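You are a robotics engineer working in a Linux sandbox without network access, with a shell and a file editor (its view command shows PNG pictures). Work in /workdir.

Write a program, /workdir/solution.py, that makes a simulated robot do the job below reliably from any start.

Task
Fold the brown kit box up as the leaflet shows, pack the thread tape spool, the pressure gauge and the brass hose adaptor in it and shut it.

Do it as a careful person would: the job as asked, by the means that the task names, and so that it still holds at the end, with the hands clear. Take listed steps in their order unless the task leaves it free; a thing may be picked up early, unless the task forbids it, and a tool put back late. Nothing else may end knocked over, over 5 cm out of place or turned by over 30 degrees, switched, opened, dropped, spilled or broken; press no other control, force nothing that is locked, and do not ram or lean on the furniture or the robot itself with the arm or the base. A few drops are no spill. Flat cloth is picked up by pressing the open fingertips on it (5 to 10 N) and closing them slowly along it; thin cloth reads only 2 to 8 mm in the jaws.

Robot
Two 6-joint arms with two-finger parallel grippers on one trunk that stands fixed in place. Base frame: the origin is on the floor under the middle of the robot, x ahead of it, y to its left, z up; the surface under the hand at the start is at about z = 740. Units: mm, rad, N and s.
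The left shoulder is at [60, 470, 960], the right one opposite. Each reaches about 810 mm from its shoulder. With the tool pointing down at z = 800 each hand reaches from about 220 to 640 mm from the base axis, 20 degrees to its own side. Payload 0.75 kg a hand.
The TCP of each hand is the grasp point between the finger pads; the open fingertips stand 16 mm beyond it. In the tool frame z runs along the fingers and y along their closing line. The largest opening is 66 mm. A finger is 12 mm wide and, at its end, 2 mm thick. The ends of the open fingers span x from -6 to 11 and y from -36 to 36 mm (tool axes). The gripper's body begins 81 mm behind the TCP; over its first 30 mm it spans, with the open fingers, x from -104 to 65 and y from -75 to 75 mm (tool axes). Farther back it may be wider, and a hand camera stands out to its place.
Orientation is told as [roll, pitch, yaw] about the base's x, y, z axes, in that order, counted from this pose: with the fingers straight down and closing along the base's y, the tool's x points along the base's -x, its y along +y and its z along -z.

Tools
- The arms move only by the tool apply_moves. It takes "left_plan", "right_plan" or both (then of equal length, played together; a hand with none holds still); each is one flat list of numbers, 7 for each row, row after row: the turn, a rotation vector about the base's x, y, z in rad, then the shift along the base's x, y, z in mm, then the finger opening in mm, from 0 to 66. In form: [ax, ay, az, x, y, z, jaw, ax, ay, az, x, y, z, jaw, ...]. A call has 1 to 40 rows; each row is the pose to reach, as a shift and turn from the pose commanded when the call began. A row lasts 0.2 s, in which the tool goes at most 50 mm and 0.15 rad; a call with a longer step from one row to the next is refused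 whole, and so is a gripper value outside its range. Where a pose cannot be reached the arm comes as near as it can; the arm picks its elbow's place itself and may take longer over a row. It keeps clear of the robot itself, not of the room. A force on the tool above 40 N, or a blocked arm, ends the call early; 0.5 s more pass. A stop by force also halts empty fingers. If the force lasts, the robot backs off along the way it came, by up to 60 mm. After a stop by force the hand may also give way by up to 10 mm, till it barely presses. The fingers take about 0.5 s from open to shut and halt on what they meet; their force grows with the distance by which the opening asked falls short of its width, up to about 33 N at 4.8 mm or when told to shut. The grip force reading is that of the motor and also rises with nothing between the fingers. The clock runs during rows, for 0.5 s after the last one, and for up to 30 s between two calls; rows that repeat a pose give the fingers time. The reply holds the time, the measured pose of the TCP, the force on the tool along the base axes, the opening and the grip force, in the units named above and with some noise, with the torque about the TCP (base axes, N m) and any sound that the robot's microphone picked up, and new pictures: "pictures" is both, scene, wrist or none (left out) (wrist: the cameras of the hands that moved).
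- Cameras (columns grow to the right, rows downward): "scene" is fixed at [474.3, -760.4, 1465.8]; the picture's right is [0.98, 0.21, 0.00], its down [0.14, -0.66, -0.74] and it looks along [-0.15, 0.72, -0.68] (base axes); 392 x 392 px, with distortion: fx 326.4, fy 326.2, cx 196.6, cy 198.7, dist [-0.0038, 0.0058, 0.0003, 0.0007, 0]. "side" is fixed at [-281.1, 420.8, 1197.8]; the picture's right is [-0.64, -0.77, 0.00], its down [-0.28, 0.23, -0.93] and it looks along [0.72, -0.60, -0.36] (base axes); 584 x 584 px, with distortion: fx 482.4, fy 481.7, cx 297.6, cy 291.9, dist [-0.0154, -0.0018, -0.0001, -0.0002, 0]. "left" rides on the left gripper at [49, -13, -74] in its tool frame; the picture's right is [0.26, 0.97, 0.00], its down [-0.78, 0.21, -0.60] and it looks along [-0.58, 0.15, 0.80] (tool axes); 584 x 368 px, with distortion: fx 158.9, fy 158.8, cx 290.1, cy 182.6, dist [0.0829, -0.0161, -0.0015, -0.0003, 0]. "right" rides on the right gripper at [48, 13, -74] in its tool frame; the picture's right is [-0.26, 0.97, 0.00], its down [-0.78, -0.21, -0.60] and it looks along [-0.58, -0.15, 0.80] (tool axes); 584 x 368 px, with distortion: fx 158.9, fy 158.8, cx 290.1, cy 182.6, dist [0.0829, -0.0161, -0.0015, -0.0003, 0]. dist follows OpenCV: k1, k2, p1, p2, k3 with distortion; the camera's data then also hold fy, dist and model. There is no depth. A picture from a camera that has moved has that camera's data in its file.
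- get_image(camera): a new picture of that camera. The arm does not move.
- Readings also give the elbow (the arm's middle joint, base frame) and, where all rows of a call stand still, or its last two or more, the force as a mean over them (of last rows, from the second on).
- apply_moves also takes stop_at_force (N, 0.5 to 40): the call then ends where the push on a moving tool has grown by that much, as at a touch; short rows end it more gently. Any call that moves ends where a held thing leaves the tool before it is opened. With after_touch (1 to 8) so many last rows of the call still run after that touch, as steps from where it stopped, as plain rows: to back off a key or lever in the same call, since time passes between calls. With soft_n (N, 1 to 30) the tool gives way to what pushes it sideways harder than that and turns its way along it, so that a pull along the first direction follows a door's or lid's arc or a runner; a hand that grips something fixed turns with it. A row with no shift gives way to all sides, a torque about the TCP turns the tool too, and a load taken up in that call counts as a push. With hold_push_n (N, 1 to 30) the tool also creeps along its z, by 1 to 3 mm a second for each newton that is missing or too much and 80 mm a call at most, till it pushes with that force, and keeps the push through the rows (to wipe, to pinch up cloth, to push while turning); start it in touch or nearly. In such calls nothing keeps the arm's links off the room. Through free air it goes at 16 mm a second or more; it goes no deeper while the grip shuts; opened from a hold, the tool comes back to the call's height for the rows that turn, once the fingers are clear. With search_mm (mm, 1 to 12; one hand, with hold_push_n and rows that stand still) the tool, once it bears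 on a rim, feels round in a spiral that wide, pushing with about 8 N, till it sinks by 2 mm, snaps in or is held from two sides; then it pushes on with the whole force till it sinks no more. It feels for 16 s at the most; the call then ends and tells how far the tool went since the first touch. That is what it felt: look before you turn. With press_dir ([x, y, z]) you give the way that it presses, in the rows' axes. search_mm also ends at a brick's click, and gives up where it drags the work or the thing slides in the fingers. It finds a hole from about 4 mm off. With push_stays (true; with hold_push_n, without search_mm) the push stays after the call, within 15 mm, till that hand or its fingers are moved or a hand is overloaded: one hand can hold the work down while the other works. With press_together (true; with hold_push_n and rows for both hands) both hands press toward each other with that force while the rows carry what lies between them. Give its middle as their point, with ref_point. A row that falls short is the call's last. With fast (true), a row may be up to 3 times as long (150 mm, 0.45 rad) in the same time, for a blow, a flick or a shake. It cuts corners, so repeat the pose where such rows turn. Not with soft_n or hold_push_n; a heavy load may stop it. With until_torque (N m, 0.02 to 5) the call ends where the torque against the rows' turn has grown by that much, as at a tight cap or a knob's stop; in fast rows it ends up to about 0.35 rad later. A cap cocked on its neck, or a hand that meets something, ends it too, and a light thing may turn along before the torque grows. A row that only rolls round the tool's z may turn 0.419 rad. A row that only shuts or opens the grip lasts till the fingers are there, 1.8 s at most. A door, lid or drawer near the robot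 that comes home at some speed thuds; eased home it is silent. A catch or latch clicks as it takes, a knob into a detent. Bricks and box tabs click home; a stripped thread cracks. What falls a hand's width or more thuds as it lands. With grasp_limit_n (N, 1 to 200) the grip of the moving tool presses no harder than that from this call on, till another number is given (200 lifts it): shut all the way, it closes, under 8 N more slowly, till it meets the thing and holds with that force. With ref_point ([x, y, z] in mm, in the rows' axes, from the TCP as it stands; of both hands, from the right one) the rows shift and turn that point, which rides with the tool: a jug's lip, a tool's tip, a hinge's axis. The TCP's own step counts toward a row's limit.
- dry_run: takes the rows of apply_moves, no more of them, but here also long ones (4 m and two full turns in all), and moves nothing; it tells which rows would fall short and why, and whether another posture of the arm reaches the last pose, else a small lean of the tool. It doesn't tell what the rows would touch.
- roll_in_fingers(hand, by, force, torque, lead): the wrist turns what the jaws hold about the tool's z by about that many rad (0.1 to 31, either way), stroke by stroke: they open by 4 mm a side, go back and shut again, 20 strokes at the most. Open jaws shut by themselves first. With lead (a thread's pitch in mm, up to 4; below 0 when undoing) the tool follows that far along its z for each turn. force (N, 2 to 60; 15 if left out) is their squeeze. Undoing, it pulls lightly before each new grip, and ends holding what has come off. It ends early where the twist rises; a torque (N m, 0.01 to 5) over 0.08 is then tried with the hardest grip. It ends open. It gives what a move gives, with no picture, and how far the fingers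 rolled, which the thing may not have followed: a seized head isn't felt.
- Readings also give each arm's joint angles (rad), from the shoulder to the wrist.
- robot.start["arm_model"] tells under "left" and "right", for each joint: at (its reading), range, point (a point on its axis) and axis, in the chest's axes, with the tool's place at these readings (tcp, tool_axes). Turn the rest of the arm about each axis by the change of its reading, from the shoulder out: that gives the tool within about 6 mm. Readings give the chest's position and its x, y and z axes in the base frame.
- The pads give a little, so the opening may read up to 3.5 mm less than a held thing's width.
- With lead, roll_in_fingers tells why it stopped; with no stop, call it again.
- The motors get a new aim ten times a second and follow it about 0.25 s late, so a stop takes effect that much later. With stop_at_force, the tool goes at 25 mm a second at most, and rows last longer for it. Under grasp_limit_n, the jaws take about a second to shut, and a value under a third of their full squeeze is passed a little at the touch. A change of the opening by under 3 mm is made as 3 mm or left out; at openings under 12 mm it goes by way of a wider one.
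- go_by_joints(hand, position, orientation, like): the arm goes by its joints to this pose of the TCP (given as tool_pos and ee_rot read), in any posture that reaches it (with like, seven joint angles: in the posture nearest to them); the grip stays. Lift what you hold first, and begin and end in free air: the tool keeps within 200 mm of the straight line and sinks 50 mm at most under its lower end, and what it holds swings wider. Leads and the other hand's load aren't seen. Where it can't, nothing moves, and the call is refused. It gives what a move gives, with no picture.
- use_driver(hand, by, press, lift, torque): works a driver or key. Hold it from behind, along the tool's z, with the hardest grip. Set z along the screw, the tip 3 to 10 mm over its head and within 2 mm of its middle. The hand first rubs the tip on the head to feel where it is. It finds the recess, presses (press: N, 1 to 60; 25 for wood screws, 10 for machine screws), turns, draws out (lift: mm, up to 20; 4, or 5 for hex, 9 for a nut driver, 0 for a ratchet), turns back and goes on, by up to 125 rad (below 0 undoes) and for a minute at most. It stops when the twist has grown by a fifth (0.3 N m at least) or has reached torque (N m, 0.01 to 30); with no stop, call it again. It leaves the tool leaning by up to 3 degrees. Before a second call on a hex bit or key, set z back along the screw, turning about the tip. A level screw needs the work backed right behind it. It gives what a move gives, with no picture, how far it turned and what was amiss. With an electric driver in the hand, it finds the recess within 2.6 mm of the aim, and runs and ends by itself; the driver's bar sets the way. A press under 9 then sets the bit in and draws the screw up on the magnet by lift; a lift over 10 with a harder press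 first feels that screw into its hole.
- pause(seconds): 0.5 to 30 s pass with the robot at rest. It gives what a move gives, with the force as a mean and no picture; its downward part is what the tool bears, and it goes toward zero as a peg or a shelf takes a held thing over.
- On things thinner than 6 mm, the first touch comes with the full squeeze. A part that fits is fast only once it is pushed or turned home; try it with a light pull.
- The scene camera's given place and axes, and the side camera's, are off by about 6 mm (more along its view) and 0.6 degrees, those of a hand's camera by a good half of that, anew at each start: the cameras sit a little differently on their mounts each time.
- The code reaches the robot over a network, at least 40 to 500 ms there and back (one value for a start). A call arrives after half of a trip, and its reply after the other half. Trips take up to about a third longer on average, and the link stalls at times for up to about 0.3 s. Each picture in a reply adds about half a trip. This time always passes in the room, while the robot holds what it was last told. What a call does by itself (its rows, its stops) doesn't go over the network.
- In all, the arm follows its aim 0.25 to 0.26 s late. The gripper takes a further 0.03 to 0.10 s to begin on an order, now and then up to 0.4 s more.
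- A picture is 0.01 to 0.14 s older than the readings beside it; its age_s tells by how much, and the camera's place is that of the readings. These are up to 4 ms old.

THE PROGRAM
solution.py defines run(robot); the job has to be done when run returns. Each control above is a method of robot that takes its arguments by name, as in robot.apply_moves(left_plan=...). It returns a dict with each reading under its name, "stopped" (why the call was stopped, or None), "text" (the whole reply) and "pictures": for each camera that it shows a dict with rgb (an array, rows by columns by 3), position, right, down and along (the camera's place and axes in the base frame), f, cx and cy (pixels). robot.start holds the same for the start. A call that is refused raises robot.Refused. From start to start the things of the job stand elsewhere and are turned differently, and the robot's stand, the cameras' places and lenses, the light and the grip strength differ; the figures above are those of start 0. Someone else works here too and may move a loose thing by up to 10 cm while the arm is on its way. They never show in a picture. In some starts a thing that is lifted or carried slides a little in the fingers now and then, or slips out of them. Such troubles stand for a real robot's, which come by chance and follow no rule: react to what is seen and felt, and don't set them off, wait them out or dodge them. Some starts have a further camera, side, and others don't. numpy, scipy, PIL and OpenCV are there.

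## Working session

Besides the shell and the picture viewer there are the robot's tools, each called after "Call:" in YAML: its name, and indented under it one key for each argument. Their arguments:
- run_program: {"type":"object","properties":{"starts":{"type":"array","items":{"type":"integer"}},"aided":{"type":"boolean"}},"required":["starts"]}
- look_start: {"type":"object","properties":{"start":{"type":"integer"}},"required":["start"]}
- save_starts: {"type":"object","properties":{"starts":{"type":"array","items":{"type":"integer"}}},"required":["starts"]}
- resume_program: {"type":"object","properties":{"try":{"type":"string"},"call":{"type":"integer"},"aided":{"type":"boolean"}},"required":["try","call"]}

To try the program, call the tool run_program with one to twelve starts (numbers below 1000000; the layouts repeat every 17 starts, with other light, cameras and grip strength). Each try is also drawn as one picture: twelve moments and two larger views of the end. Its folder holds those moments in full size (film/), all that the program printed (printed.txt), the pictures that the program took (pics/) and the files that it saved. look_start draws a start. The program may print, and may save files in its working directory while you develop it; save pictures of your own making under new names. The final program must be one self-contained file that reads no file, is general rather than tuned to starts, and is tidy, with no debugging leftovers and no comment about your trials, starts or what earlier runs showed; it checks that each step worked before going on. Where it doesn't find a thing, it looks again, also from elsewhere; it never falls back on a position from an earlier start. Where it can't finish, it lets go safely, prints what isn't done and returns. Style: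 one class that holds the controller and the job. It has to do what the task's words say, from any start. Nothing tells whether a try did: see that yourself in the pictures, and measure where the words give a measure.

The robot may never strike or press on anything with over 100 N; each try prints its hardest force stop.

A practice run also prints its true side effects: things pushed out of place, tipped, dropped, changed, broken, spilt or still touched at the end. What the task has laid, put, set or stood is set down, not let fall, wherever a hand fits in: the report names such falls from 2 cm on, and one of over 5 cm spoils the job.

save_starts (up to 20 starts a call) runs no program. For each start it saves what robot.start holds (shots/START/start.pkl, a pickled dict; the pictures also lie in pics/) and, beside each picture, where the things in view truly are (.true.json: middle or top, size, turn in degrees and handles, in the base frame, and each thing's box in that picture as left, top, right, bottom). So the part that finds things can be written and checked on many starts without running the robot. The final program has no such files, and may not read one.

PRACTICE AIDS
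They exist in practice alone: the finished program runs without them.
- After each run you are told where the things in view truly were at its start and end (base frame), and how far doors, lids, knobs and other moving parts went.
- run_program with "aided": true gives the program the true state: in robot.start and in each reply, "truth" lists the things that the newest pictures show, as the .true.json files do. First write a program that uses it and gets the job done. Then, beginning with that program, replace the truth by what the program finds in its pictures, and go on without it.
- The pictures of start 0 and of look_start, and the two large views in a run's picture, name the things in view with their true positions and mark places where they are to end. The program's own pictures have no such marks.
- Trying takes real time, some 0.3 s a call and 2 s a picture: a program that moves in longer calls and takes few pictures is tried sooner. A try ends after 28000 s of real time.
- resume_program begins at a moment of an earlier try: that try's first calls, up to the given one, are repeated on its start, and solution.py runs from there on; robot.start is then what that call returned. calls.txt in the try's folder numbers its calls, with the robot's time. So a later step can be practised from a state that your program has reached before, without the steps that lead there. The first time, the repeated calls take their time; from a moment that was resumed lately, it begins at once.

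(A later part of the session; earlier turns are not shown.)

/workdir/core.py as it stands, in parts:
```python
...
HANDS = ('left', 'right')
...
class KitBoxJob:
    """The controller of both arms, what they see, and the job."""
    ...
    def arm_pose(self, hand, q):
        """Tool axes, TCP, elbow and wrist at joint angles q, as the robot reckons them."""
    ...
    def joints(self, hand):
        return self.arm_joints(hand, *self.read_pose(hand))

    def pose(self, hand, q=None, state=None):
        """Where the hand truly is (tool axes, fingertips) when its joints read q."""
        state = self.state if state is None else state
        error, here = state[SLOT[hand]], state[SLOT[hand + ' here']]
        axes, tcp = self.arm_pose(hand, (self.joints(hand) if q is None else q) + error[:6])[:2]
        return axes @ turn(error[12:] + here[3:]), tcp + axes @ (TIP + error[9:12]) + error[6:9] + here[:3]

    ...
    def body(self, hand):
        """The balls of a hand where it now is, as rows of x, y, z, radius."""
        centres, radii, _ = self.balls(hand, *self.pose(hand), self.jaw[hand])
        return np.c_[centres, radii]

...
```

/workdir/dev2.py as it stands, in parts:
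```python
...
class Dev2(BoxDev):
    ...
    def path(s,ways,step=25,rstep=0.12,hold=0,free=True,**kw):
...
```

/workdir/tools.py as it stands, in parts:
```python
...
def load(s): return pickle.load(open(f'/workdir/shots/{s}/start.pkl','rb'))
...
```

```bash
cd /workdir; cat part_job.py; cat devc.py; cat solution.py
```

```text
    # ---- small steps ----------------------------------------------------------------------

    def spot(self, name, point, folds=None):
        """A point of the flat blank as it lies in the room, with its panel's outward way and face normal."""
        axes, origin = self.frames(folds)[name][:2]
        return origin + axes @ np.r_[point, 0], axes @ np.r_[PANELS[name][2], 0], axes[:, 2]

    def at(self, x, y, z):
        axes, origin = self.box()
        return origin + axes @ [x, y, z]

    @staticmethod
    def finger_skin(axes, jaw=0.0, sides=(1, -1)):
        """Points on the edges of the fingers' last 40 mm, from the middle of the fingertips."""
        ring = np.linspace(FINGER_END, np.roll(FINGER_END, -1, 0), 4)[:-1].reshape(-1, 3)
        edges = FINGER_END + (FINGER_UP - FINGER_END) * np.linspace(0, 4 / 3, 21)[:, None, None]
        one = np.r_[ring, edges.reshape(-1, 3)] + Y * jaw / 2
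        return np.concatenate([one * [1, side, 1] for side in sides]) @ np.swapaxes(axes, -1, -2)

    def behind(self, name, point, folds, skin, side=1):
        """Where the end of a finger with this skin goes to touch a panel near a point, from under or (-1) over it."""
        axes, origin = self.frames(folds)[name][:2]
        corners = np.array(PANELS[name][3], float)
        normals = unit((np.roll(corners, -1, 0) - corners)[:, ::-1] * [1, -1])
        local = skin @ axes
        over = ((local[:, :2] + point) @ normals.T < (corners * normals).sum(1) + 1).all(1)
        return origin + axes @ np.r_[point, -side * (HALF + (side * local[over, 2]).max(initial=0))]

    def look(self, *cameras, reaches=(14, 8, 4, 2.5, 2)):
        return self.fit([self.shot(c) for c in cameras], reaches)

    def choose(self, hand, axes, tips, jaw, dislike, arms=(), touching=True):
        """The best of several ways to hold the tool along a track: its cost and its index."""
        tips = np.broadcast_to(tips, (len(axes),) + np.shape(tips)[-2:])
        some = np.flatnonzero(np.isfinite(dislike))
        cost = np.full(len(axes), np.inf)
        held = axes[some] if axes.ndim == 4 else axes[some, None]
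        cost[some] = dislike[some] + self.strain(hand, held, tips[some], jaw, arms, self.scenery(), touching)
        return cost.min(), int(cost.argmin())

    def swept(self, hand, axes, tips, jaw):
        tips = np.asarray(tips)
        centres, radii, _ = self.balls(hand, np.broadcast_to(axes, tips.shape + (3,)), tips, jaw)
        return np.c_[centres.reshape(-1, 3), np.tile(radii, len(tips))]

    def approach(self, hand, axes, tip, jaw):
        """Travel to a pose, with the other hand out of the way if it is idle, and look from there."""
        self.let_go(hand)
        other = OTHER[hand]
        if other != self.holder and self.gap(*self.balls(hand, axes, tip, jaw)[:2], self.body(other)) < 25:
            self.park(other)
        self.travel(hand, axes, tip, jaw, pictures='wrist')
        self.fit([self.shot(hand, self.reading)])

    def park(self, hand):
        self.let_go(hand)
        self.travel(hand, *self.parking(hand))

    def let_go(self, hand):
        if hand == self.holder:
            self.holder = None
            axes, tip = self.pose(hand)
            self.move(hand, [(None, tip + 3 * Z, None, np.zeros(3))], free=False, rest=0)
            self.move(hand, [(None, tip + 65 * Z)])
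            self.loosen(2, .01)

    def plan_hold(self, hand, places, worker):
        """How a hand can press the card down at one of the places (x, y, dislike), clear of the other hand's balls."""
        places = np.array(places, float)
        if self.holder == hand:
            here = (self.pose(hand)[1] - self.box()[1]) @ self.box()[0]
            body = self.body(hand)
            near = np.linalg.norm(places[:, :2] - here[:2], axis=1) < 15
            if (places[near, 2] < places[:, 2].min() + 1).any() and self.gap(body[:, :3], body[:, 3], worker) > 18:
                return -1.0, None, None
        axes = self.box()[0] @ STANCE_AXES
        dislike = np.where(STANCES[:, 2] % 60 == 0, (STANCES[:, 1] / 60) ** 2, np.inf)
        best = np.inf, None, None
        for x, y, extra in places[places[:, 2].argsort()]:
            if extra < best[0]:
                cost, index = self.choose(hand, axes, [self.at(x, y, 2), self.at(x, y, 60)], 0, dislike + extra, worker, False)
                if cost < best[0]:
                    best = cost, axes[index], (x, y)
        return best

    def hold(self, hand, axes, place, force=22.0):
        skin = self.finger_skin(axes)
        low = skin[skin[:, 2].argmin()]
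        self.let_go(OTHER[hand])
        self.approach(hand, axes, self.at(*place, 65) - low, 0)
        touch = self.at(*place, HALF) - low
        self.move(hand, [(None, touch + 10 * Z)])
        self.move(hand, [(None, touch), (None, touch, None, -force * Z)], 5, free=False)
        self.holder = hand
        self.loosen(3, .015)

    def plan_team(self, axes, tips, jaw, dislike, places, limit=np.inf):
        best = (limit, None, None, None)
        for hand in HANDS:
            cost, index = self.choose(hand, axes, tips, jaw, dislike)
            if cost - 1 < best[0]:
                extra, *hold = self.plan_hold(OTHER[hand], places, self.swept(hand, axes[index], tips[index], jaw))
                if cost + extra < best[0]:
                    best = cost + extra, hand, index, hold
        return best

    def team_up(self, axes, tips, jaw, dislike, places, force=22.0):
        """Pick the hand and the way to hold it for a track, and have the other hand hold the box down.

        Where the track is awkward to reach, the box is slid to a better place first.
        """
        tips = np.broadcast_to(tips, (len(axes),) + np.shape(tips)[-2:])
        for last in (False, False, True):
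            cost, hand, index, hold = self.plan_team(axes, tips, jaw, dislike, places)
            self.note('team', cost, hand, index, hold and hold[1])
            if cost < 3 or last:
                break
            state, holder, best = self.state.copy(), self.holder, (cost - 1.5, None)
            self.holder = None
            for far in (35, 70, 105, 140):
                for shift in about(2, np.arange(8) * np.pi / 4) @ X * far:
                    self.state[SLOT['box']] = state[SLOT['box']] + shift
                    if self.box_fits():
                        there = self.plan_team(axes, tips + shift, jaw, dislike, places, best[0] - far / 70)
                        if there[1]:
                            best = there[0] + far / 70, shift
            self.state, self.holder = state, holder
            if best[1] is None:
                break
            yaw, before = self.box()
            self.slide(best[1])
            swing = self.box()[0] @ yaw.T
            axes, tips = swing @ axes, (tips - before) @ swing.T + self.box()[1]
        if hand is None:
            raise Trouble('a part of the box is out of reach')
        if hold[0] is not None:
            self.hold(OTHER[hand], *hold, force)
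        elif abs(self.load[self.holder][2] + force) > 1:
            self.move(self.holder, [(None, None, None, -force * Z)], free=False)
        return hand, axes[index], index

    def box_fits(self):
        return self.box()[1][0] > 300

    def slide(self, shift):
        """Drag the box along the table with one fingertip."""
        self.note('slide', shift)
        goal = self.box()[1] + shift
        axes = self.box()[0] @ STANCE_AXES
        dislike = np.where(STANCES[:, 2] % 60 == 0, (STANCES[:, 1] / 60) ** 2, np.inf)
        track = [self.at(0, 20, 60), self.at(0, 20, 2), self.at(0, 20, 2) + shift]
        (cost, index), hand = min((self.choose(h, axes, track, 0, dislike), h) for h in HANDS)
        if not np.isfinite(cost):
            raise Trouble('the box is out of reach')
        self.hold(hand, axes[index], (0, 20), 8)
        for _ in range(3):
            shift = goal - self.box()[1]
            if np.linalg.norm(shift) < 8:
                break
            tip, drag = self.pose(hand)[1] * [1, 1, 0] + self.pose(hand, self.aim[hand])[1] * Z, unit(shift) * 3 - 8 * Z
            self.move(hand, [(None, tip, None, drag), (None, tip + shift), (None, None, None, -8 * Z)], 12, free=False, pictures='wrist')
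            self.state[SLOT['box']] += (self.pose(hand)[1] - tip) * [1, 1, 0]
            self.loosen(6, .05)
            self.fit([self.shot(hand, self.reading), self.shot('scene')], (30, 18, 10, 5, 2.5, 2))
            self.probe(hand, 'slid', False)

    # ---- folding --------------------------------------------------------------------------

    @staticmethod
    def bent(name, angle):
        """The crease angles that turn a panel by an angle; the inner wall hangs on a double crease."""
        return {'top': angle / 2, 'inner': angle / 2} if name == 'inner' else {name: angle}

    def arc(self, name, point, angles):
        return [self.spot(name, point, self.bent(name, a)) for a in angles]

    @staticmethod
    def pad_end(axes, way, jaw=66):
        """From the middle of the open fingertips to the lower corner of the pad that lies toward a way."""
        corners = (FINGER_END[[0, 3]] + Y * jaw / 2 * np.sign(axes[:, 1] @ way)) @ axes.T
        return corners[corners[:, 2].argmin()]

    def pad_stances(self, way, leans, jaw=66):
        """Ways to push against a direction with one pad of the open jaws: axes, the pad's end, dislike."""
        toward = np.degrees(np.arctan2(-way[1], -way[0]))
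        options = [(lean, aside, roll) for lean in leans for aside in range(-36, 37, 9) for roll in (90, 270)]
        axes = np.array([leaning(toward, lean) @ DOWN @ turn(way * np.radians(aside)) @ leaning(0, 0, toward + roll)
                         for lean, aside, roll in options])
        return (axes, np.array([self.pad_end(a, way, jaw) for a in axes]),
                np.array([(lean / 30) ** 2 + (aside / 30) ** 2 for lean, aside, _ in options]))

    def steer(self, point, way):
        """What to add to each newton of a push so that it points toward the holding hand."""
        aside, reach = np.cross(Z, way), self.pose(self.holder)[1] - point
        return aside * np.clip(reach @ aside / max(-reach @ way, 1), -.27, .27)

    def lift_stops(self, name, edge, end, push, crease):
        """Put the pad on the table beside a flat panel, push at its edge and raise it by friction."""
        (start, way, _), = self.arc(name, edge, [0])
        aside, outside = self.steer(start, way), start + way * 6 - Z * HALF - end
        stops = [(None, outside, None, -4 * Z), (None, outside - way * 6, None, -3 * Z),
                 (None, None, None, push * (aside - way) - 3 * Z), ()]
        for angle, (point, out, face) in zip(range(5, 56, 5), self.arc(name, edge, range(5, 56, 5))):
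            stops.append((None, point - face * HALF - end, None, push * (aside - out) + face * crease * min(1, angle / 10)))
        return stops

    def heel(self, name, angle):
        """The turn by which the hand leans back as it presses a panel over."""
        return turn(self.frames()[name][3] * -np.radians(np.clip((angle - 85) * .35, 0, 24)))

    def push_stops(self, name, edge, axes, end, first, last, crease):
        """With the pad under a panel's raised edge, swing the panel from one angle to another."""
        angles = np.linspace(first, last, int((last - first) / 11) + 2)
        aside, stops = self.steer(*self.spot(name, edge, self.bent(name, 0))[:2]), []
        for angle, (point, out, face) in zip(angles, self.arc(name, edge, angles)):
            under = axes[:, 2] if axes[:, 2] @ face < 0 else -out
            tip = point - face * HALF + under * np.clip((point[2] - TABLE - 4) * .8, 0, 13)
            strut = np.interp(angle, (20, 80), (7, 0))
            heel = self.heel(name, angle)
            pry = np.interp(angle, (136, 151), (0, 11.5)) if 'side' in name else 0
            stops.append((heel @ axes, tip - heel @ end, None, (aside - out) * strut + face * (crease * (1 + angle / 300) + pry)))
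        return [stops[0][:2]] + stops

    def overfold(self, name, edge, further, holds, press_to, crease):
        """Raise a flat panel by its edge, then press it over so that it springs back to about upright."""
        (start, way, _), = self.arc(name, edge, [0])
        inset = np.array(further) - np.array(PANELS[name][2]) * 13
        track = [start + way * 10, start + way * 10 + 50 * Z] + [p for p, _, _ in self.arc(name, inset, (20, 90, 120, press_to))]
        heels = np.array([self.heel(name, a) for a in (0, 0, 20, 90, 120, press_to)])
        axes, ends, dislike = self.pad_stances(way, (7, 13))
        hand, axes, index = self.team_up(heels @ axes[:, None], track - apply(heels, ends[:, None]), 66, dislike, holds)
        axes, way = axes[0], self.spot(name, edge)[1] * [1, 1, 0]
        end = self.pad_end(axes, way)
        self.approach(hand, axes, self.spot(name, edge)[0] + way * 8 + 30 * Z - end, 66)
        stops = self.lift_stops(name, edge, end, 13, crease)
        self.move(hand, [(None, stops[0][1] + 7 * Z)])
        self.move(hand, stops, 4, free=False)
        self.probe(hand, 'lifted')
        low = self.at(*further, 0)
        self.move(hand, [(None, stops[-1][1] + way * 8 + 8 * Z, None, np.zeros(3)), (None, low + way * 8 + 30 * Z - end),
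                         (None, low + way * 8 + 5 * Z - end)], 10, pictures='wrist')
        self.loosen(4, .03)
        self.fit([self.shot(hand, self.reading)])
        self.probe(hand, 'rest', False)
        rest = self.folds()[name] + (self.folds()['top'] if name == 'inner' else 0)
        if rest < 8:
            raise Trouble(f'the {name} did not come up')
        self.move(hand, self.push_stops(name, further, axes, end, rest, press_to, crease), 7, free=False, rest=2)
        self.probe(hand, 'pressed')
        self.wait(9)
        stops = []
        for angle, (point, _, face) in zip((135, 110, 85, 70), self.arc(name, inset, (135, 110, 85, 70))):
            heel = self.heel(name, angle)
            stops.append((heel @ axes, point - face * 6 - heel @ end, None, np.zeros(3)))
        self.move(hand, stops + [(None, stops[-1][1] + 40 * Z)], 12)
        self.probe(hand, 'done')

    def raise_front(self, holds):
        """Raise the front wall by the edge of the inner wall, and bend that over the ears."""
        edge, grip, lean, jaw = (0, -171.9), (0, -155), 33, 30

        def tilted(angle):
            return turn(self.box()[0][:, 0] * np.radians(angle - lean))

        def chain(front, rest):
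            return {'front': front, 'top': rest * .6, 'inner': rest * .4}

        axes, ends, dislike = self.pad_stances(-self.box()[0][:, 1], (lean,), jaw)
        tilts = np.array([tilted(a) for a in (lean, lean, lean, 12, 45, 0)])
        track = np.array([self.at(0, -182, 0), self.at(0, -182, 50), self.at(0, -66, 88), self.at(0, -36, 30),
                          self.at(0, -95, 22), self.at(0, -90, 20)])
        hand, axes, _ = self.team_up(tilts @ axes[:, None], track - apply(tilts, ends[:, None]), jaw, dislike, holds, 18)
        axes, way = axes[0], -self.box()[0][:, 1]
        end = self.pad_end(axes, way, jaw)
        self.approach(hand, axes, self.at(0, -180, 30) - end, jaw)
        outside = self.at(0, -178, -HALF) - end
        stops = [(None, outside, None, -4 * Z), (None, outside - way * 6, None, -3 * Z), (None, None, None, -10 * way - 3 * Z), ()]
        for angle in range(4, 41, 4):
            point, out, face = self.spot('inner', edge, chain(angle, 0))
            stops.append((None, point - face * HALF - end, None, face * 2 - out * np.interp(angle, (8, 30), (10, 5))))
        self.move(hand, [(None, outside + 7 * Z)])
        self.move(hand, stops, 5, free=False)
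        self.probe(hand, 'lifted')
        self.move(hand, [(None, stops[-1][1] + way * 12, None, np.zeros(3)), (None, self.at(0, -184, 35) - end),
                         (None, self.at(0, -184, 10) - end)], 10, pictures='wrist')
        self.loosen(4, .03)
        self.fit([self.shot(hand, self.reading)])
        self.probe(hand, 'rest', False)
        folds = self.folds()
        stops = []
        for angle in np.linspace(folds['front'], 90, 10):
            point, out, face = self.spot('inner', edge, {'front': angle} if not stops else chain(angle, 14))
            under = axes[:, 2] if axes[:, 2] @ face < 0 else -out
            tip = point - face * HALF + under * np.clip(point[2] - TABLE - 5, 0, 17)
            stops.append((None, tip - end, None, (face * 2.6 - out * np.interp(angle, (30, 70), (2, 0))) * bool(stops)))
        self.move(hand, stops, 7, free=False)
        self.probe(hand, 'front up')
        stops = []
        for total in range(20, 141, 15):
            point, out, face = self.spot('inner', grip, chain(91, total))
            tilt = tilted(np.interp(total, (65, 140), (lean, 12)))
            stops.append((tilt @ axes, point - face * HALF - tilt @ end, None, face * 6.5 + out * np.interp(total, (80, 140), (0, 3))))
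        self.move(hand, stops[:3], 5, free=False)
        self.probe(hand, '50')
        self.move(hand, stops[3:6], 5, free=False)
        self.probe(hand, '95')
        self.move(hand, stops[6:], 5, free=False, rest=2)
        self.probe(hand, '140')
        stops = []
        for front, total in ((90, 115), (88, 90), (75, 70), (55, 60), (35, 55)):
            point, out, face = self.spot('inner', grip, chain(front, total))
            stops.append((axes, point - face * 6 - end, None, np.zeros(3)))
        self.move(hand, stops, 10)
        self.probe(hand, 'done')
        self.team = hand, axes

    def roll_front(self):
        """Press the front wall up with one finger, roll the inner wall over the ears with the other and pinch it home."""
        hand, axes = self.team
        along, way = self.box()[0][:, 0], -self.box()[0][:, 1]
        axes = turn(along * np.radians(45 - 33)) @ axes
        end = self.pad_end(axes, way)
        stops = [(axes, self.at(0, -135, 50) - end, 66)]
        for angle in np.linspace(self.folds()['front'] - 8, 91, 7):
            point, out, face = self.spot('front', (0, -66.6 - 38), {'front': angle})
            stops.append((axes, point - face * HALF - end, None, face * np.interp(angle, (40, 90), (0, 6))))
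        self.move(hand, stops, 7, free=False)
        self.probe(hand, 'front up')
        stops = []
        for angle, height in ((65, 36), (90, 34), (105, 32), (120, 30), (135, 27), (150, 24), (165, 22), (180, 21)):
            point, _, face = self.spot('inner', (0, -156), {'front': 90, **self.bent('inner', angle)})
            inner, outer = point - face * HALF, self.at(0, -68, height)
            lean = np.arctan2((inner - outer)[2], (outer - inner) @ way)
            stops.append((turn(along * (lean - np.radians(45))) @ axes, (inner + outer) / 2,
                          np.linalg.norm(inner - outer), -5 * way - Z * np.interp(angle, (65, 120, 180), (0, 5, 2))))
        self.move(hand, stops[:2], 5, free=False)
        self.probe(hand, '90')
        self.move(hand, stops[2:5], 4, free=False)
        self.probe(hand, '135')
        self.move(hand, stops[5:], 4, free=False, rest=2)
        self.probe(hand, '180')
        self.move(hand, [(None, None, 0)], free=False, rest=3)
        self.probe(hand, 'shut')
        self.move(hand, [(None, None, 40, np.zeros(3)), (), ()], free=False, rest=2)
        self.probe(hand, 'open')

    def fold_ear(self, name, holds):
        """Pinch an ear from above and turn it about its crease, far enough that it stays across the box."""
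        side, sign, toward = PANELS[name][0], (1 if name[-1] == '+' else -1), PANELS[name][2][1]
        grip = (sign * 118.5, toward * 101.3)
        options = [(lean, flip) for lean in (-16, -8, 0, 8, 16) for flip in (1, -1)]
        grasps = np.array([about(2, np.radians(lean)) @ np.c_[Y * flip * -sign, Z * flip, -sign * X] for lean, flip in options])

        def poses(angles, upright=88):
            folds = [{name: a, side: upright} for a in angles]
            return (np.array([self.frames(f)[name][0] for f in folds]) @ grasps[:, None],
                    np.array([self.spot(name, grip, f)[0] for f in folds]))

        axes, tips = poses([self.folds()[name]] * 2 + [25, 65, 100, 125, 148])
        hand, _, index = self.team_up(axes, tips + np.eye(7)[0, :, None] * Z * 45, 20,
                                   np.array([(lean / 20) ** 2 for lean, _ in options]), holds, 12)
        self.approach(hand, poses([self.folds()[name]])[0][index, 0], self.spot(name, grip)[0] + 45 * Z, 40)
        angles = np.linspace(self.folds()[name], 148, 15)
        axes, tips = poses(angles)
        self.move(hand, [(axes[index, 0], self.spot(name, grip)[0])], 12)
        self.move(hand, [(None, tips[0], 12), (None, None, 0), (), ()] + list(zip(axes[index], tips)), 10, free=False, rest=2)
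        self.probe(hand, 'turned')
        self.wait(5)
        axes, tips = poses([130, 110, 95, 86])
        self.move(hand, list(zip(axes[index], tips)) + [(None, None, 30), (), (), (None, tips[-1] + 45 * Z)], 12)
        self.probe(hand, 'done')
import sys, pickle, time, traceback
from core import *
np.set_printoptions(precision=1,suppress=True,linewidth=220)
TRUE={'front':'front wall','top':'wall top','inner':'inner wall','back':'back wall','lid':'lid','flap':'lid flap'}
for e,w in (('+','right'),('-','left')): TRUE.update({'side'+e:w+' side','front ear'+e:w+' front ear','back ear'+e:w+' back ear','wing'+e:w+' lid wing'})
class Tap:
    def __init__(s,robot): s.r=robot; s.n=0; s.log=[]; s.true={}; s.fresh=set(); s.start=robot.start; s.Refused=robot.Refused; s.take(robot.start)
    def take(s,o):
        if o.get('truth'): s.fresh=set()
        for t in o.get('truth') or []: n=t['name'].replace('brown kit box ',''); s.true[n]=t; s.fresh.add(n)
        for l in o.get('text','').split('\n'):
            if s.n and any(w in l for w in ('sound','click','hear','out of reach','thud')): print(f'   [{s.n}] !',l[:200])
        if o.get('stopped'): print(f'   [{s.n}] stopped',o['stopped'])
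    def __getattr__(s,name):
        def f(**k):
            o=getattr(s.r,name)(**k); s.n+=1; s.take(o); return o
        return f
class Dev(KitBoxJob):
    cheat=True; probing=True
    def __init__(s,robot,state=None):
        sys.stdout=open('out.txt','w',buffering=1); tap=Tap(robot); s.fits=[]
        if state:
            s.__dict__.update(pickle.load(open(state,'rb'))); tap.n=s.n0; tap.true={**s.true0,**tap.true}; s.robot=tap; s.reading.update(robot.start); s.fits=[]
        else: super().__init__(tap)
    def keep(s,tag=''):
        d={k:v for k,v in s.__dict__.items() if k not in('robot','fits')}; d['reading']={k:v for k,v in s.reading.items() if k not in('pictures','truth')}
        d['n0']=s.robot.n; d['true0']=s.robot.true; pickle.dump(d,open(f'state{s.robot.n}.pkl','wb')); print('== state',s.robot.n,tag,'t',s.reading['time_s'])
    def note(s,*a): print(f'[{s.robot.n}]',*[round(x,2) if isinstance(x,float) else x for x in a])
    def true_folds(s): return {k:s.robot.true[n]['now'] for k,n in TRUE.items() if n in s.robot.true}
    def true_box(s):
        b=s.robot.true.get('brown kit box'); return np.array([*b['centre'][:2],np.radians(b['yaw'])])
    def fit(s,shots,*a,**k):
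        if s.cheat:
            for n,v in s.true_folds().items(): s.expect(n,v,.3)
        rec=dict(n=s.robot.n,shots=[{k:v for k,v in x.items() if k!='image'} for x in shots],state=s.state.copy(),doubt=s.doubt.copy(),looked=dict(s.looked_from),folds=s.true_folds(),fresh=set(s.robot.fresh),true={k:v for k,v in s.robot.true.items() if 'now' not in v},mount=s.mount)
        n=super().fit(shots,*a,**k); rec['after']=s.state.copy(); s.fits.append(rec); return n
    def probe(s,h,tag,look=True):
        n=0
        if look and not s.probing: return
        if look: s.loosen(4,.03); n=s.fit([s.shot(h)])
        B,t=s.box(); tb=s.robot.true.get('brown kit box',{})
        f={k:v for k,v in s.true_folds().items() if abs(v)>1.5 and abs(v-getattr(s,'shown',{}).get(k,0))>1.5}; s.shown={**getattr(s,'shown',{}),**f}
        print(f'[{s.robot.n}]',tag,'tip',(s.pose(h)[1]-t)@B,'miss',(s.pose(h)[1]-s.pose(h,s.aim[h])[1])@B,'F',np.array(s.reading[h+'_force'])@B,'jaw',s.reading[h+'_opening'],'box',tb.get('centre'),tb.get('yaw'),'n',n,f)
    def begin(s):
        s.calibrate_mounts(); s.state[SLOT['box']]=s.true_box()
        for h in HANDS: s.park(h)
        for h,g in (('left',1),('right',-1)):
            for az,tl,ro,p in ((-50,20,-50,(380,130,130)),(-90,35,30,(420,110,110)),(0,15,-110,(350,100,110))):
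                s.travel(h,leaning(az*g,tl,ro*g),np.array([p[0],p[1]*g,TABLE+p[2]]),0,pictures='wrist'); s.fit([s.shot(h,s.reading)],(30,18,10,5,2.5,2))
            s.park(h)
    def end(s):
        pickle.dump(s.fits,open('fits.pkl','wb')); sys.stdout.flush()
def session(robot,f,state=None,cls=Dev):
    d=cls(robot,state)
    try: f(d)
    except Exception: traceback.print_exc(file=sys.stdout)
    finally: d.end()
import sys; sys.path.insert(0,'/workdir')
from devc import *
def job(d):
    d.move('right',[(None,d.at(0,-66,80))],10)
    for g,e in ((1,'+'),(-1,'-')):
        H=[(-g*x,y,((y-180)/40)**2+(x/60)**2) for x in (10,25,40) for y in (140,160,180,205,225)]
        d.overfold('wing'+e,(g*120.1,190),(g*120.1,200),H,158,3.6); d.keep()
    H=[(x,y,((y-195)/30)**2+(x/50)**2) for x in (-45,-25,0,25,45) for y in (150,170,190)]
    d.overfold('flap',(0,282.6),(0,282.6),H,168,4.8); d.keep()
def run(robot): session(robot,job,'/workdir/runs/038_start2/state202.pkl')
```

```bash
cd /workdir; cat t3.py tools.py; ls runs | tail -5; cat runs/039_start2/out.txt | tail -40; ls runs/039_start2 runs/039_start2/pics | head -60
```

```text
from tools import *
import sys
run=sys.argv[1]; names=sys.argv[2].split(',')
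ims=[cv2.imread(f'runs/{run}/pics/{n}.png')[...,::-1] for n in names]
if len(sys.argv)>3:
    x0,y0,x1,y1,s=eval(sys.argv[3]); ims=[cv2.resize(i[y0:y1,x0:x1],None,fx=s,fy=s,interpolation=cv2.INTER_CUBIC) for i in ims]
sheet(ims,int(sys.argv[4]) if len(sys.argv)>4 else 2)
import pickle, json, numpy as np, cv2, glob
def load(s): return pickle.load(open(f'/workdir/shots/{s}/start.pkl','rb'))
def truth(s):
    d={}
    for f in glob.glob(f'/workdir/shots/{s}/pics/*.true.json'):
        for t in json.load(open(f))['things']: d[t['name']]=t
    return d
def save(n,rgb): cv2.imwrite(f'/workdir/v/{n}.png', np.ascontiguousarray(rgb[...,::-1]))
def project(p, P):
    P=np.asarray(P,float); R=np.array([p['right'],p['down'],p['along']])
    q=(P-np.asarray(p['position']))@R.T
    z=np.maximum(q[...,2],1e-3); x=q[...,0]/z; y=q[...,1]/z
    k1,k2,p1,p2,k3=p['dist']; r2=x*x+y*y
    bad=(q[...,2]<1)|(r2>5)
    g=1+k1*r2+k2*r2*r2
    u=(x*g+2*p1*x*y+p2*(r2+2*x*x))*p['f']+p['cx']; v=(y*g+p1*(r2+2*y*y)+2*p2*x*y)*p['fy']+p['cy']
    u=np.where(bad,-1e3,u); v=np.where(bad,-1e3,v)
    return np.stack([u,v],-1)
def top(p,z=742,x0=0,x1=900,y0=-600,y1=700,res=2.5):
    xs=np.arange(x1,x0,-res); ys=np.arange(y1,y0,-res)
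    X,Y=np.meshgrid(xs,ys,indexing='ij')
    uv=project(p,np.stack([X,Y,np.full_like(X,z)],-1)).astype(np.float32)
    return cv2.remap(p['rgb'],uv[...,0],uv[...,1],cv2.INTER_LINEAR)
def log(run): return pickle.load(open(glob.glob(f'/workdir/runs/{run}*/log.pkl')[0],'rb'))
def sheet(ims,cols,name='a',scale=1):
    h=max(i.shape[0] for i in ims); w=max(i.shape[1] for i in ims)
    ims=[np.pad(i,((0,h-i.shape[0]),(0,w-i.shape[1]),(0,0))) for i in ims]
    while len(ims)%cols: ims.append(np.zeros_like(ims[0]))
    im=np.vstack([np.hstack(ims[i:i+cols]) for i in range(0,len(ims),cols)])
    if scale!=1: im=cv2.resize(im,None,fx=scale,fy=scale,interpolation=cv2.INTER_AREA if scale<1 else cv2.INTER_CUBIC)
    save(name,im)
def boxtop(p,c,yaw,z=743,res=0.5,xr=(-150,150),yr=(-195,300)):
    xs=np.arange(xr[0],xr[1],res); ys=np.arange(yr[0],yr[1],res)
    X,Y=np.meshgrid(xs[::-1],ys[::-1],indexing='ij'); a=np.radians(yaw)
    P=np.stack([c[0]+X*np.cos(a)-Y*np.sin(a),c[1]+X*np.sin(a)+Y*np.cos(a),np.full_like(X,z)],-1)
    uv=project(p,P).astype(np.float32)
    return cv2.remap(p['rgb'],uv[...,0],uv[...,1],cv2.INTER_CUBIC)
035_start2
036_start2
037_start2
038_start2
039_start2
[203] team 2.54 left 8 (np.float64(-40.0), np.float64(140.0))
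[213] lifted tip [ 67.5 186.1  38.1] miss [-1.9 -0.5 -0.4] F [11.8  2.3  4.5] jaw 66.0 box [400.0, -28.0, 742.0] 18.0 n 151 {'top': 79.4, 'inner': 99.6, 'wing+': 56.8}
[214] rest tip [ 96.  193.6   9.2] miss [-0.3 -0.7 -0.5] F [-0.8 -0.6  2.5] jaw 66.0 box [400.0, -27.0, 742.0] 18.0 n 0 {'wing+': 26.1}
[216] pressed tip [ 20.1 192.4  28.3] miss [-0.  -1.  -1.8] F [-2.7  4.   4.2] jaw 66.0 box [401.0, -26.0, 742.0] 19.0 n 236 {'wing+': 158.7, 'front ear-': 89.6}
[219] done tip [ 60.4 194.6  69.2] miss [ 0.7 -0.2 -0.9] F [-0.2 -0.2 -3.4] jaw 66.0 box [402.0, -26.0, 742.0] 19.0 n 199 {'wing+': 94.9}
== state 219  t 504.0
[219] team inf None None None
[219] slide [ 49.5 -49.5   0. ]
[227] slid tip [8.2 1.4 0.9] miss [-4.4  1.4 -2.6] F [7.5 4.4 1.3] jaw 0.0 box [440.0, -66.0, 741.0] 20.0 n 0 {'front ear+': 89.6}
[229] slid tip [ 9.8 -3.4  0.8] miss [-2.4  1.2 -2.8] F [-9.3 -3.6  8.4] jaw 0.0 box [446.0, -72.0, 741.0] 20.0 n 0 {}
[229] team 3.25 right 5 (np.float64(25.0), np.float64(225.0))
[238] lifted tip [-79.8 195.5  26.6] miss [ -9.3  -0.3 -12.9] F [-21.2 -11.1   4.4] jaw 66.0 box [447.0, -72.0, 742.0] 20.0 n 61 {'wing-': 32.7}
[239] rest tip [-94.7 204.   10.7] miss [ 0.9 -1.5  0.7] F [-0.4 -1.8  1.8] jaw 65.6 box [447.0, -72.0, 742.0] 20.0 n 0 {'wing-': 11.6}
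[241] pressed tip [-21.1 203.5  27.2] miss [-0.  -1.1 -2.4] F [0.7 1.8 5.8] jaw 65.2 box [446.0, -72.0, 742.0] 20.0 n 105 {'wing-': 164.6}
[244] done tip [-59.6 203.   71.1] miss [ 2.1 -0.7 -1.1] F [ 0.4 -1.  -4.7] jaw 65.6 box [446.0, -72.0, 742.0] 20.0 n 129 {'wing-': 100.6}
== state 244  t 571.6
[244] team inf None None None
[244] slide [-24.7  24.7   0. ]
[251] slid tip [-11.8  40.2   0.1] miss [-1.9  0.1 -1.6] F [-11.   -7.3  10.7] jaw 0.0 box [432.0, -58.0, 741.0] 19.0 n 0 {}
[253] slid tip [-13.2  42.9   0.7] miss [-2.   0.8 -1.3] F [8.  6.  1.2] jaw 0.0 box [418.0, -49.0, 741.0] 18.0 n 0 {}
[253] team 6.24 left 12 (np.float64(-25.0), np.float64(150.0))
   [262] ! right hand out of reach, approached as far as the arm can: row 8 (row 8: the arm would meet the robot's body; short by 8.0 mm and 0.017 rad)
[263] lifted tip [ -6.5 249.1   3.9] miss [0. 0. 0.] F [-2.9 14.   3.1] jaw 66.0 box [418.0, -49.0, 742.0] 18.0 n 67 {}
[264] rest tip [-10.4 237.5  19.4] miss [ -5.5 -20.4   9.6] F [0.1 0.3 2.9] jaw 66.0 box [418.0, -49.0, 742.0] 18.0 n 0 {'flap': 19.9}
   [265] ! right hand out of reach, approached as far as the arm can: row 4 (row 4: the arm would meet the robot's body; short by 8.0 mm and 0.017 rad)
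[266] pressed tip [ -9.1 236.3  14.4] miss [0. 0. 0.] F [-2.5  5.3  3.5] jaw 66.0 box [418.0, -49.0, 742.0] 18.0 n 76 {'flap': 12.7}
[269] done tip [ -5.8 214.7  75.5] miss [-1.2 -9.1  6.4] F [ 0.1  0.2 -4.7] jaw 66.0 box [418.0, -48.0, 742.0] 18.0 n 94 {'flap': 15.1}
== state 269  t 638.4
runs/039_start2:
calls.txt
film
film.png
fits.pkl
out.txt
pics
printed.txt
solution.py
state219.pkl
state244.pkl
state269.pkl

runs/039_start2/pics:
251_right.json
251_right.png
257_right.json
257_right.png
260_left.json
260_left.png
264_left.json
264_left.png
265_left.json
265_left.png
267_left.json
267_left.png
270_left.json
270_left.png
275_right.json
275_right.png
278_right.json
278_right.png
279_scene.json
279_scene.png
280_right.json
280_right.png
281_scene.json
281_scene.png
284_left.json
284_left.png
287_right.json
287_right.png
290_right.json
290_right.png
291_right.json
291_right.png
294_right.json
294_right.png
297_right.json
297_right.png
300_right.json
300_right.png
304_right.json
304_right.png
305_scene.json
305_scene.png
306_right.json
306_right.png
307_scene.json
307_scene.png
```

View /workdir/start0/pics/000_scene.png

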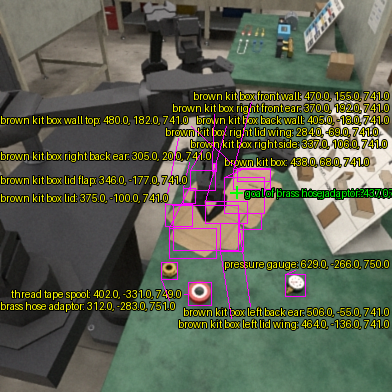

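```bash
cd /workdir; python3 t3.py 039_start2 307_scene,306_right,304_right,297_right; ls runs/039_start2/film; cat runs/039_start2/printed.txt | tail -20; cat shots/2/pics/000_scene.true.json | head -c 5000
```

```text
00_434s.png
01_457s.png
02_482s.png
03_509s.png
04_521s.png
05_523s.png
06_552s.png
07_583s.png
08_589s.png
09_591s.png
10_623s.png
11_639s.png
{"time_s": 0.0, "things": [{"name": "brown kit box", "centre": [425.0, 62.0, 741.0], "size": [163.0, 133.0, 3.0], "yaw": 22.0, "tilt": 0, "foot_top_z": [740.0, 743.0], "box": [138, 179, 215, 226]}, {"name": "thread tape spool", "centre": [266.0, -309.0, 749.0], "size": [54.0, 54.0, 18.0], "yaw": 54.0, "tilt": 0, "foot_top_z": [740.0, 757.0], "box": [137, 304, 162, 328]}, {"name": "brown kit box inside", "top": [425.0, 64.0, 743.0], "size": [136.0, 96.0], "yaw": 22.0}, {"name": "pressure gauge", "centre": [513.0, -219.0, 750.0], "size": [43.0, 59.0, 21.0], "yaw": -68.0, "tilt": 0, "foot_top_z": [740.0, 761.0], "box": [232, 252, 254, 271]}, {"name": "brass hose adaptor", "centre": [422.0, -228.0, 751.0], "size": [36.0, 42.0, 22.0], "yaw": -55.0, "tilt": 0, "foot_top_z": [740.0, 761.0], "box": [198, 265, 216, 283]}, {"name": "brown kit box left back ear", "centre": [291.0, 106.0, 741.0], "handles": [[292.0, 131.0, 741.0]], "moves": "turns", "axis": [0.92, 0.38, 0.0], "pivot": [302.0, 80.0, 741.0], "now": 0.0, "shut_open": [90.0, 0.0], "box": [115, 191, 138, 208]}, {"name": "brown kit box left side", "centre": [326.0, 21.0, 741.0], "moves": "turns", "axis": [-0.38, 0.92, 0.0], "pivot": [350.0, 31.0, 741.0], "now": -0.0, "shut_open": [90.0, 0.0], "box": [124, 200, 166, 233]}, {"name": "brown kit box left lid wing", "centre": [267.0, 194.0, 741.0], "handles": [[248.0, 199.0, 741.0]], "moves": "turns", "axis": [-0.38, 0.92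, 0.0], "pivot": [286.0, 199.0, 741.0], "now": 0.0, "shut_open": [90.0, 0.0], "box": [98, 171, 129, 191]}, {"name": "brown kit box back wall", "centre": [390.0, 148.0, 741.0], "moves": "turns", "axis": [0.92, 0.38, 0.0], "pivot": [400.0, 124.0, 741.0], "now": -0.0, "shut_open": [90.0, 0.0], "box": [128, 171, 173, 200]}, {"name": "brown kit box left front ear", "centre": [362.0, -64.0, 741.0], "handles": [[380.0, -81.0, 741.0]], "moves": "turns", "axis": [-0.92, -0.38, 0.0], "pivot": [350.0, -37.0, 741.0], "now": -0.0, "shut_open": [90.0, 0.0], "box": [151, 225, 179, 245]}, {"name": "brown kit box lid", "centre": [357.0, 228.0, 741.0], "moves": "turns", "axis": [0.92, 0.38, 0.0], "pivot": [380.0, 171.0, 741.0], "now": -0.0, "shut_open": [90.0, 0.0], "box": [106, 153, 172, 191]}, {"name": "brown kit box front wall", "centre": [460.0, -23.0, 741.0], "moves": "turns", "axis": [-0.92, -0.38, 0.0], "pivot": [451.0, 1.0, 741.0], "now": -0.0, "shut_open": [90.0, 0.0], "box": [167, 200, 228, 236]}, {"name": "brown kit box inner wall", "centre": [482.0, -76.0, 741.0], "handles": [[489.0, -92.0, 741.0]], "moves": "turns", "axis": [-0.92, -0.38, 0.0], "pivot": [473.0, -53.0, 741.0], "now": -0.0, "shut_open": [90.0, 0.0], "box": [182, 212, 239, 247]}, {"name": "brown kit box wall top", "centre": [471.0, -50.0, 741.0], "moves": "turns", "axis": [-0.92, -0.38, 0.0], "pivot": [470.0, -46.0, 741.0], "now": -0.0, "shut_open": [90.0, 0.0], "box": [180, 210, 228, 237]}, {"name": "brown kit box lid flap", "centre": [326.0, 304.0, 741.0], "handles": [[320.0, 317.0, 741.0]], "moves": "turns", "axis": [0.92, 0.38, 0.0], "pivot": [334.0, 285.0, 741.0], "now": 0.0, "shut_open": [90.0, 0.0], "box": [104, 148, 148, 169]}, {"name": "brown kit box right back ear", "centre": [489.0, 188.0, 741.0], "handles":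 [[477.0, 207.0, 741.0]], "moves": "turns", "axis": [0.92, 0.38, 0.0], "pivot": [501.0, 162.0, 741.0], "now": 0.0, "shut_open": [90.0, 0.0], "box": [179, 165, 198, 177]}]}
```

View /workdir/runs/039_start2/film.png

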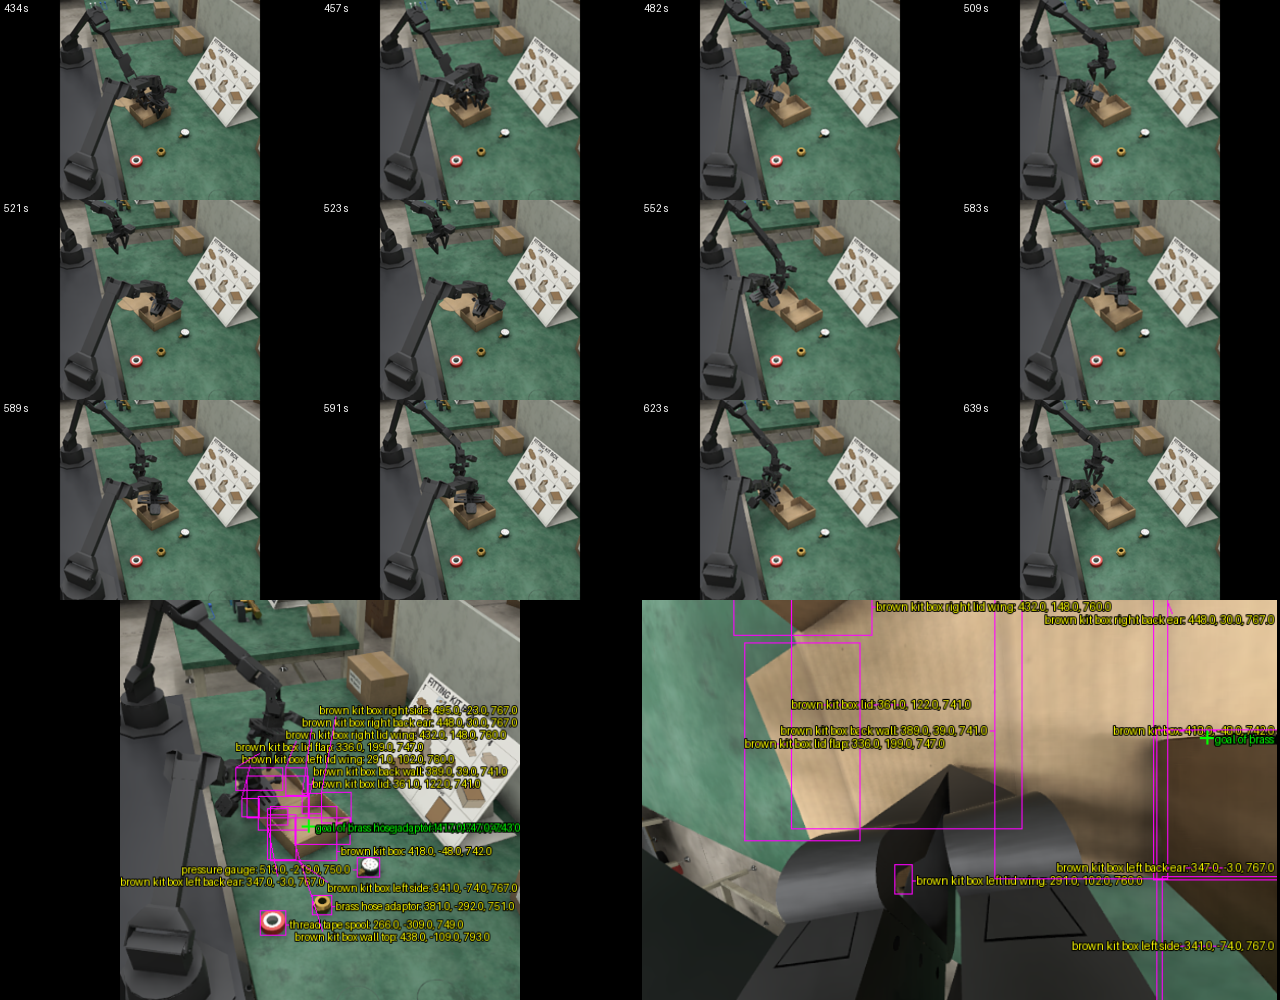

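```bash
cd /workdir; grep -h -o "out of reach.*" runs/*/out.txt runs/*/printed.txt 2>/dev/null | sed 's/[0-9.]\+/N/g' | sort | uniq -c; grep -l "out of reach" runs/*/out.txt runs/*/printed.txt; head -c 1500 runs/039_start2/calls.txt; echo; tail -c 1500 runs/039_start2/calls.txt; python3 - <<'E'
from core import *
import pickle
d=KitBoxJob.__new__(KitBoxJob); d.__dict__.update(pickle.load(open('runs/039_start2/state269.pkl','rb')))
np.set_printoptions(precision=2,suppress=True,linewidth=200)
for h in HANDS:
    print(h,d.joints(h),d.pose(h)[1],d.pose(h)[0][:,2],d.pose(h)[0][:,0]); print(d.arm_pose(h,d.joints(h))[2:])
print(d.body('right'))
print(d.reading['text'])
E
```

```text
      2 out of reach
      2 out of reach')
      1 out of reach, approached as far as the arm can: row N (row N: joint N at its end (N is at the shoulder); short by N mm and N rad)']
      2 out of reach, approached as far as the arm can: row N (row N: the arm would meet the robot's body; short by N mm and N rad)
runs/014_start9/out.txt
runs/015_start2/out.txt
runs/039_start2/out.txt
runs/007_start2/printed.txt
1 1.4 s apply_moves
2 3.2 s apply_moves
3 6.1 s apply_moves
4 8.4 s apply_moves
5 10.5 s apply_moves
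6 14.1 s apply_moves
7 19.3 s apply_moves
8 22.4 s apply_moves
9 24.4 s apply_moves
10 27.7 s apply_moves
11 32.9 s apply_moves
12 35.9 s apply_moves
13 38.9 s apply_moves
14 40.6 s apply_moves
15 43.4 s apply_moves
16 46.9 s apply_moves
17 48.3 s apply_moves
18 55.6 s apply_moves
19 55.8 s get_image
20 59.6 s apply_moves
21 66.0 s apply_moves
22 66.1 s get_image
23 75.9 s pause
24 80.0 s apply_moves
25 80.1 s get_image
26 85.8 s apply_moves
27 87.2 s apply_moves
28 90.3 s apply_moves
29 91.6 s apply_moves
30 93.2 s apply_moves
31 95.1 s apply_moves
32 97.5 s apply_moves
33 97.7 s get_image
34 99.4 s apply_moves
35 99.7 s get_image
36 104.7 s apply_moves
37 106.1 s apply_moves
38 109.0 s apply_moves
39 114.2 s apply_moves
40 115.9 s apply_moves
41 118.9 s apply_moves
42 121.8 s apply_moves
43 123.2 s apply_moves
44 130.7 s apply_moves
45 130.8 s get_image
46 134.6 s apply_moves
47 141.1 s apply_moves
48 141.2 s get_image
49 151.0 s pause
50 155.1 s apply_moves
51 155.2 s get_image
52 160.0 s apply_moves
53 161.4 s apply_moves
54 167.6 s apply_moves
55 170.1 s apply_moves
56 171.8 s apply_moves
57 173.9 s apply_moves
58 176.3 s apply_moves
59 176.6 s get_image
60 178.2 s apply_moves
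61 178.5 s get_image
62 180.3 s apply_moves
63 181.8 s apply_moves
64 183.6 s apply_moves
65 185.2 s apply_moves
66 187.3 s apply_moves
67 190.8 s apply_moves
68 192.6 s apply_moves
69 201.5 s apply
y_moves
206 464.3 s apply_moves
207 467.8 s apply_moves
208 469.4 s apply_moves
209 472.5 s apply_moves
210 475.0 s apply_moves
211 476.4 s apply_moves
212 481.7 s apply_moves
213 481.9 s get_image
214 485.1 s apply_moves
215 490.9 s apply_moves
216 491.1 s get_image
217 500.9 s pause
218 504.0 s apply_moves
219 504.1 s get_image
220 509.5 s apply_moves
221 511.0 s apply_moves
222 513.1 s apply_moves
223 514.9 s apply_moves
224 516.6 s apply_moves
225 518.6 s apply_moves
226 521.1 s apply_moves
227 521.3 s get_image
228 523.2 s apply_moves
229 523.4 s get_image
230 530.5 s apply_moves
231 532.1 s apply_moves
232 535.2 s apply_moves
233 536.9 s apply_moves
234 539.7 s apply_moves
235 542.4 s apply_moves
236 543.8 s apply_moves
237 549.1 s apply_moves
238 549.3 s get_image
239 552.5 s apply_moves
240 558.5 s apply_moves
241 558.7 s get_image
242 568.5 s pause
243 571.6 s apply_moves
244 571.7 s get_image
245 579.7 s apply_moves
246 581.1 s apply_moves
247 583.2 s apply_moves
248 584.9 s apply_moves
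249 586.9 s apply_moves
250 589.0 s apply_moves
251 589.2 s get_image
252 591.0 s apply_moves
253 591.3 s get_image
254 598.0 s apply_moves
255 599.6 s apply_moves
256 608.5 s apply_moves
257 609.9 s apply_moves
258 611.5 s apply_moves
259 614.6 s apply_moves
260 616.1 s apply_moves
261 617.5 s apply_moves
262 619.8 s apply_moves
263 619.9 s get_image
264 623.1 s apply_moves
265 624.8 s apply_moves
266 624.9 s get_image
267 634.7 s pause
268 638.4 s apply_moves
269 638.5 s get_image
left [-0.66  0.46  1.75 -0.42  1.01 -0.75] [344.56 158.54 816.91] [-0.24 -0.22 -0.95] [-0.92 -0.27  0.29]
(array([ 208.09,  355.06, 1201.61]), array([ 398.32,  207.28, 1022.81]))
right [ 1.17  0.93  1.21 -0.38  0.52 -2.16] [351.44  94.51 742.85] [ 0.32  0.38 -0.87] [0.87 0.23 0.43]
(array([ 167.52, -215.32, 1091.03]), array([265.76,  17.29, 929.04]))
[[ 350.18   91.72  746.92    6.  ]
 [ 346.82   84.62  755.25    9.  ]
 [ 342.21   74.72  767.65   14.  ]
 [ 336.66   62.4   783.26   20.  ]
 [ 329.45   49.46  802.58   25.  ]
 [ 349.45   93.51  747.44    6.  ]
 [ 343.91   91.78  757.3     9.  ]
 [ 336.38   89.04  771.75   14.  ]
 [ 327.19   85.68  789.92   20.  ]
 [ 317.06   79.9   811.3    25.  ]
 [ 291.8   101.89  850.74   26.  ]
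 [ 304.92   69.66  841.51   28.  ]
 [ 319.5    33.85  831.26   28.  ]
 [ 332.62    1.62  822.03   26.  ]
 [ 355.65   77.94  845.71   21.  ]
 [ 362.94   60.04  840.58   21.  ]
 [ 233.39   23.43  823.25   38.  ]
 [ 266.68   30.82  844.76   32.  ]
 [ 299.21   36.54  871.02   36.  ]
 [ 287.84   23.23  901.33   38.  ]
 [ 277.12   10.69  929.91   46.  ]
 [ 246.11  -29.23  961.44   42.  ]
 [ 226.47  -75.75  993.84   42.  ]
 [ 201.9  -133.9  1034.33   36.  ]]
time_s: 638.4
left_tool_pos: [351.0, 157.1, 835.4]
left_ee_rot: [-0.169, 0.311, 0.306]
left_force: [0.0, 0.2, -4.7]
left_ft_torque: [-0.09, -0.1, -0.01]
left_opening: 66.0
left_finger_force: 0.2
left_joint angles: [0.66, 0.464, 0.0, 1.745, 0.419, 1.011, 0.75]
left_elbow: [208.0, 354.9, 1202.0]
right_tool_pos: [337.0, 91.1, 757.7]
right_ee_rot: [-0.19, 0.508, -2.715]
right_force: [1.3, -5.6, 13.1]
right_ft_torque: [0.12, -0.1, 0.0]
right_opening: 0.0
right_finger_force: 17.4
right_joint angles: [1.171, 0.932, 0.0, 1.21, -0.382, 0.522, -2.161]
right_elbow: [167.1, -215.0, 1091.0]
left joints allow a turn about the tool's z of: [3.665, -2.269]
chest position: [-0.1, 0.0, 960.0]
chest axes: [[1.0, 0.0, 0.0001], [0.0, 1.0, 0.0001], [-0.0001, -0.0001, 1.0]]
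```

```bash
cd /workdir; cat > solution.py <<'E'
import sys; sys.path.insert(0,'/workdir')
import time, tools
def run(robot):
    t=time.time()
    for i in range(4):
        robot.apply_moves(left_plan=[0,0,0,0,0,0,66]*40)
    robot.get_image(camera='left')
    open('out.txt','w').write(f'{t} {time.time()} {time.time()-t}\n')
E
```

```text
(no output)
```

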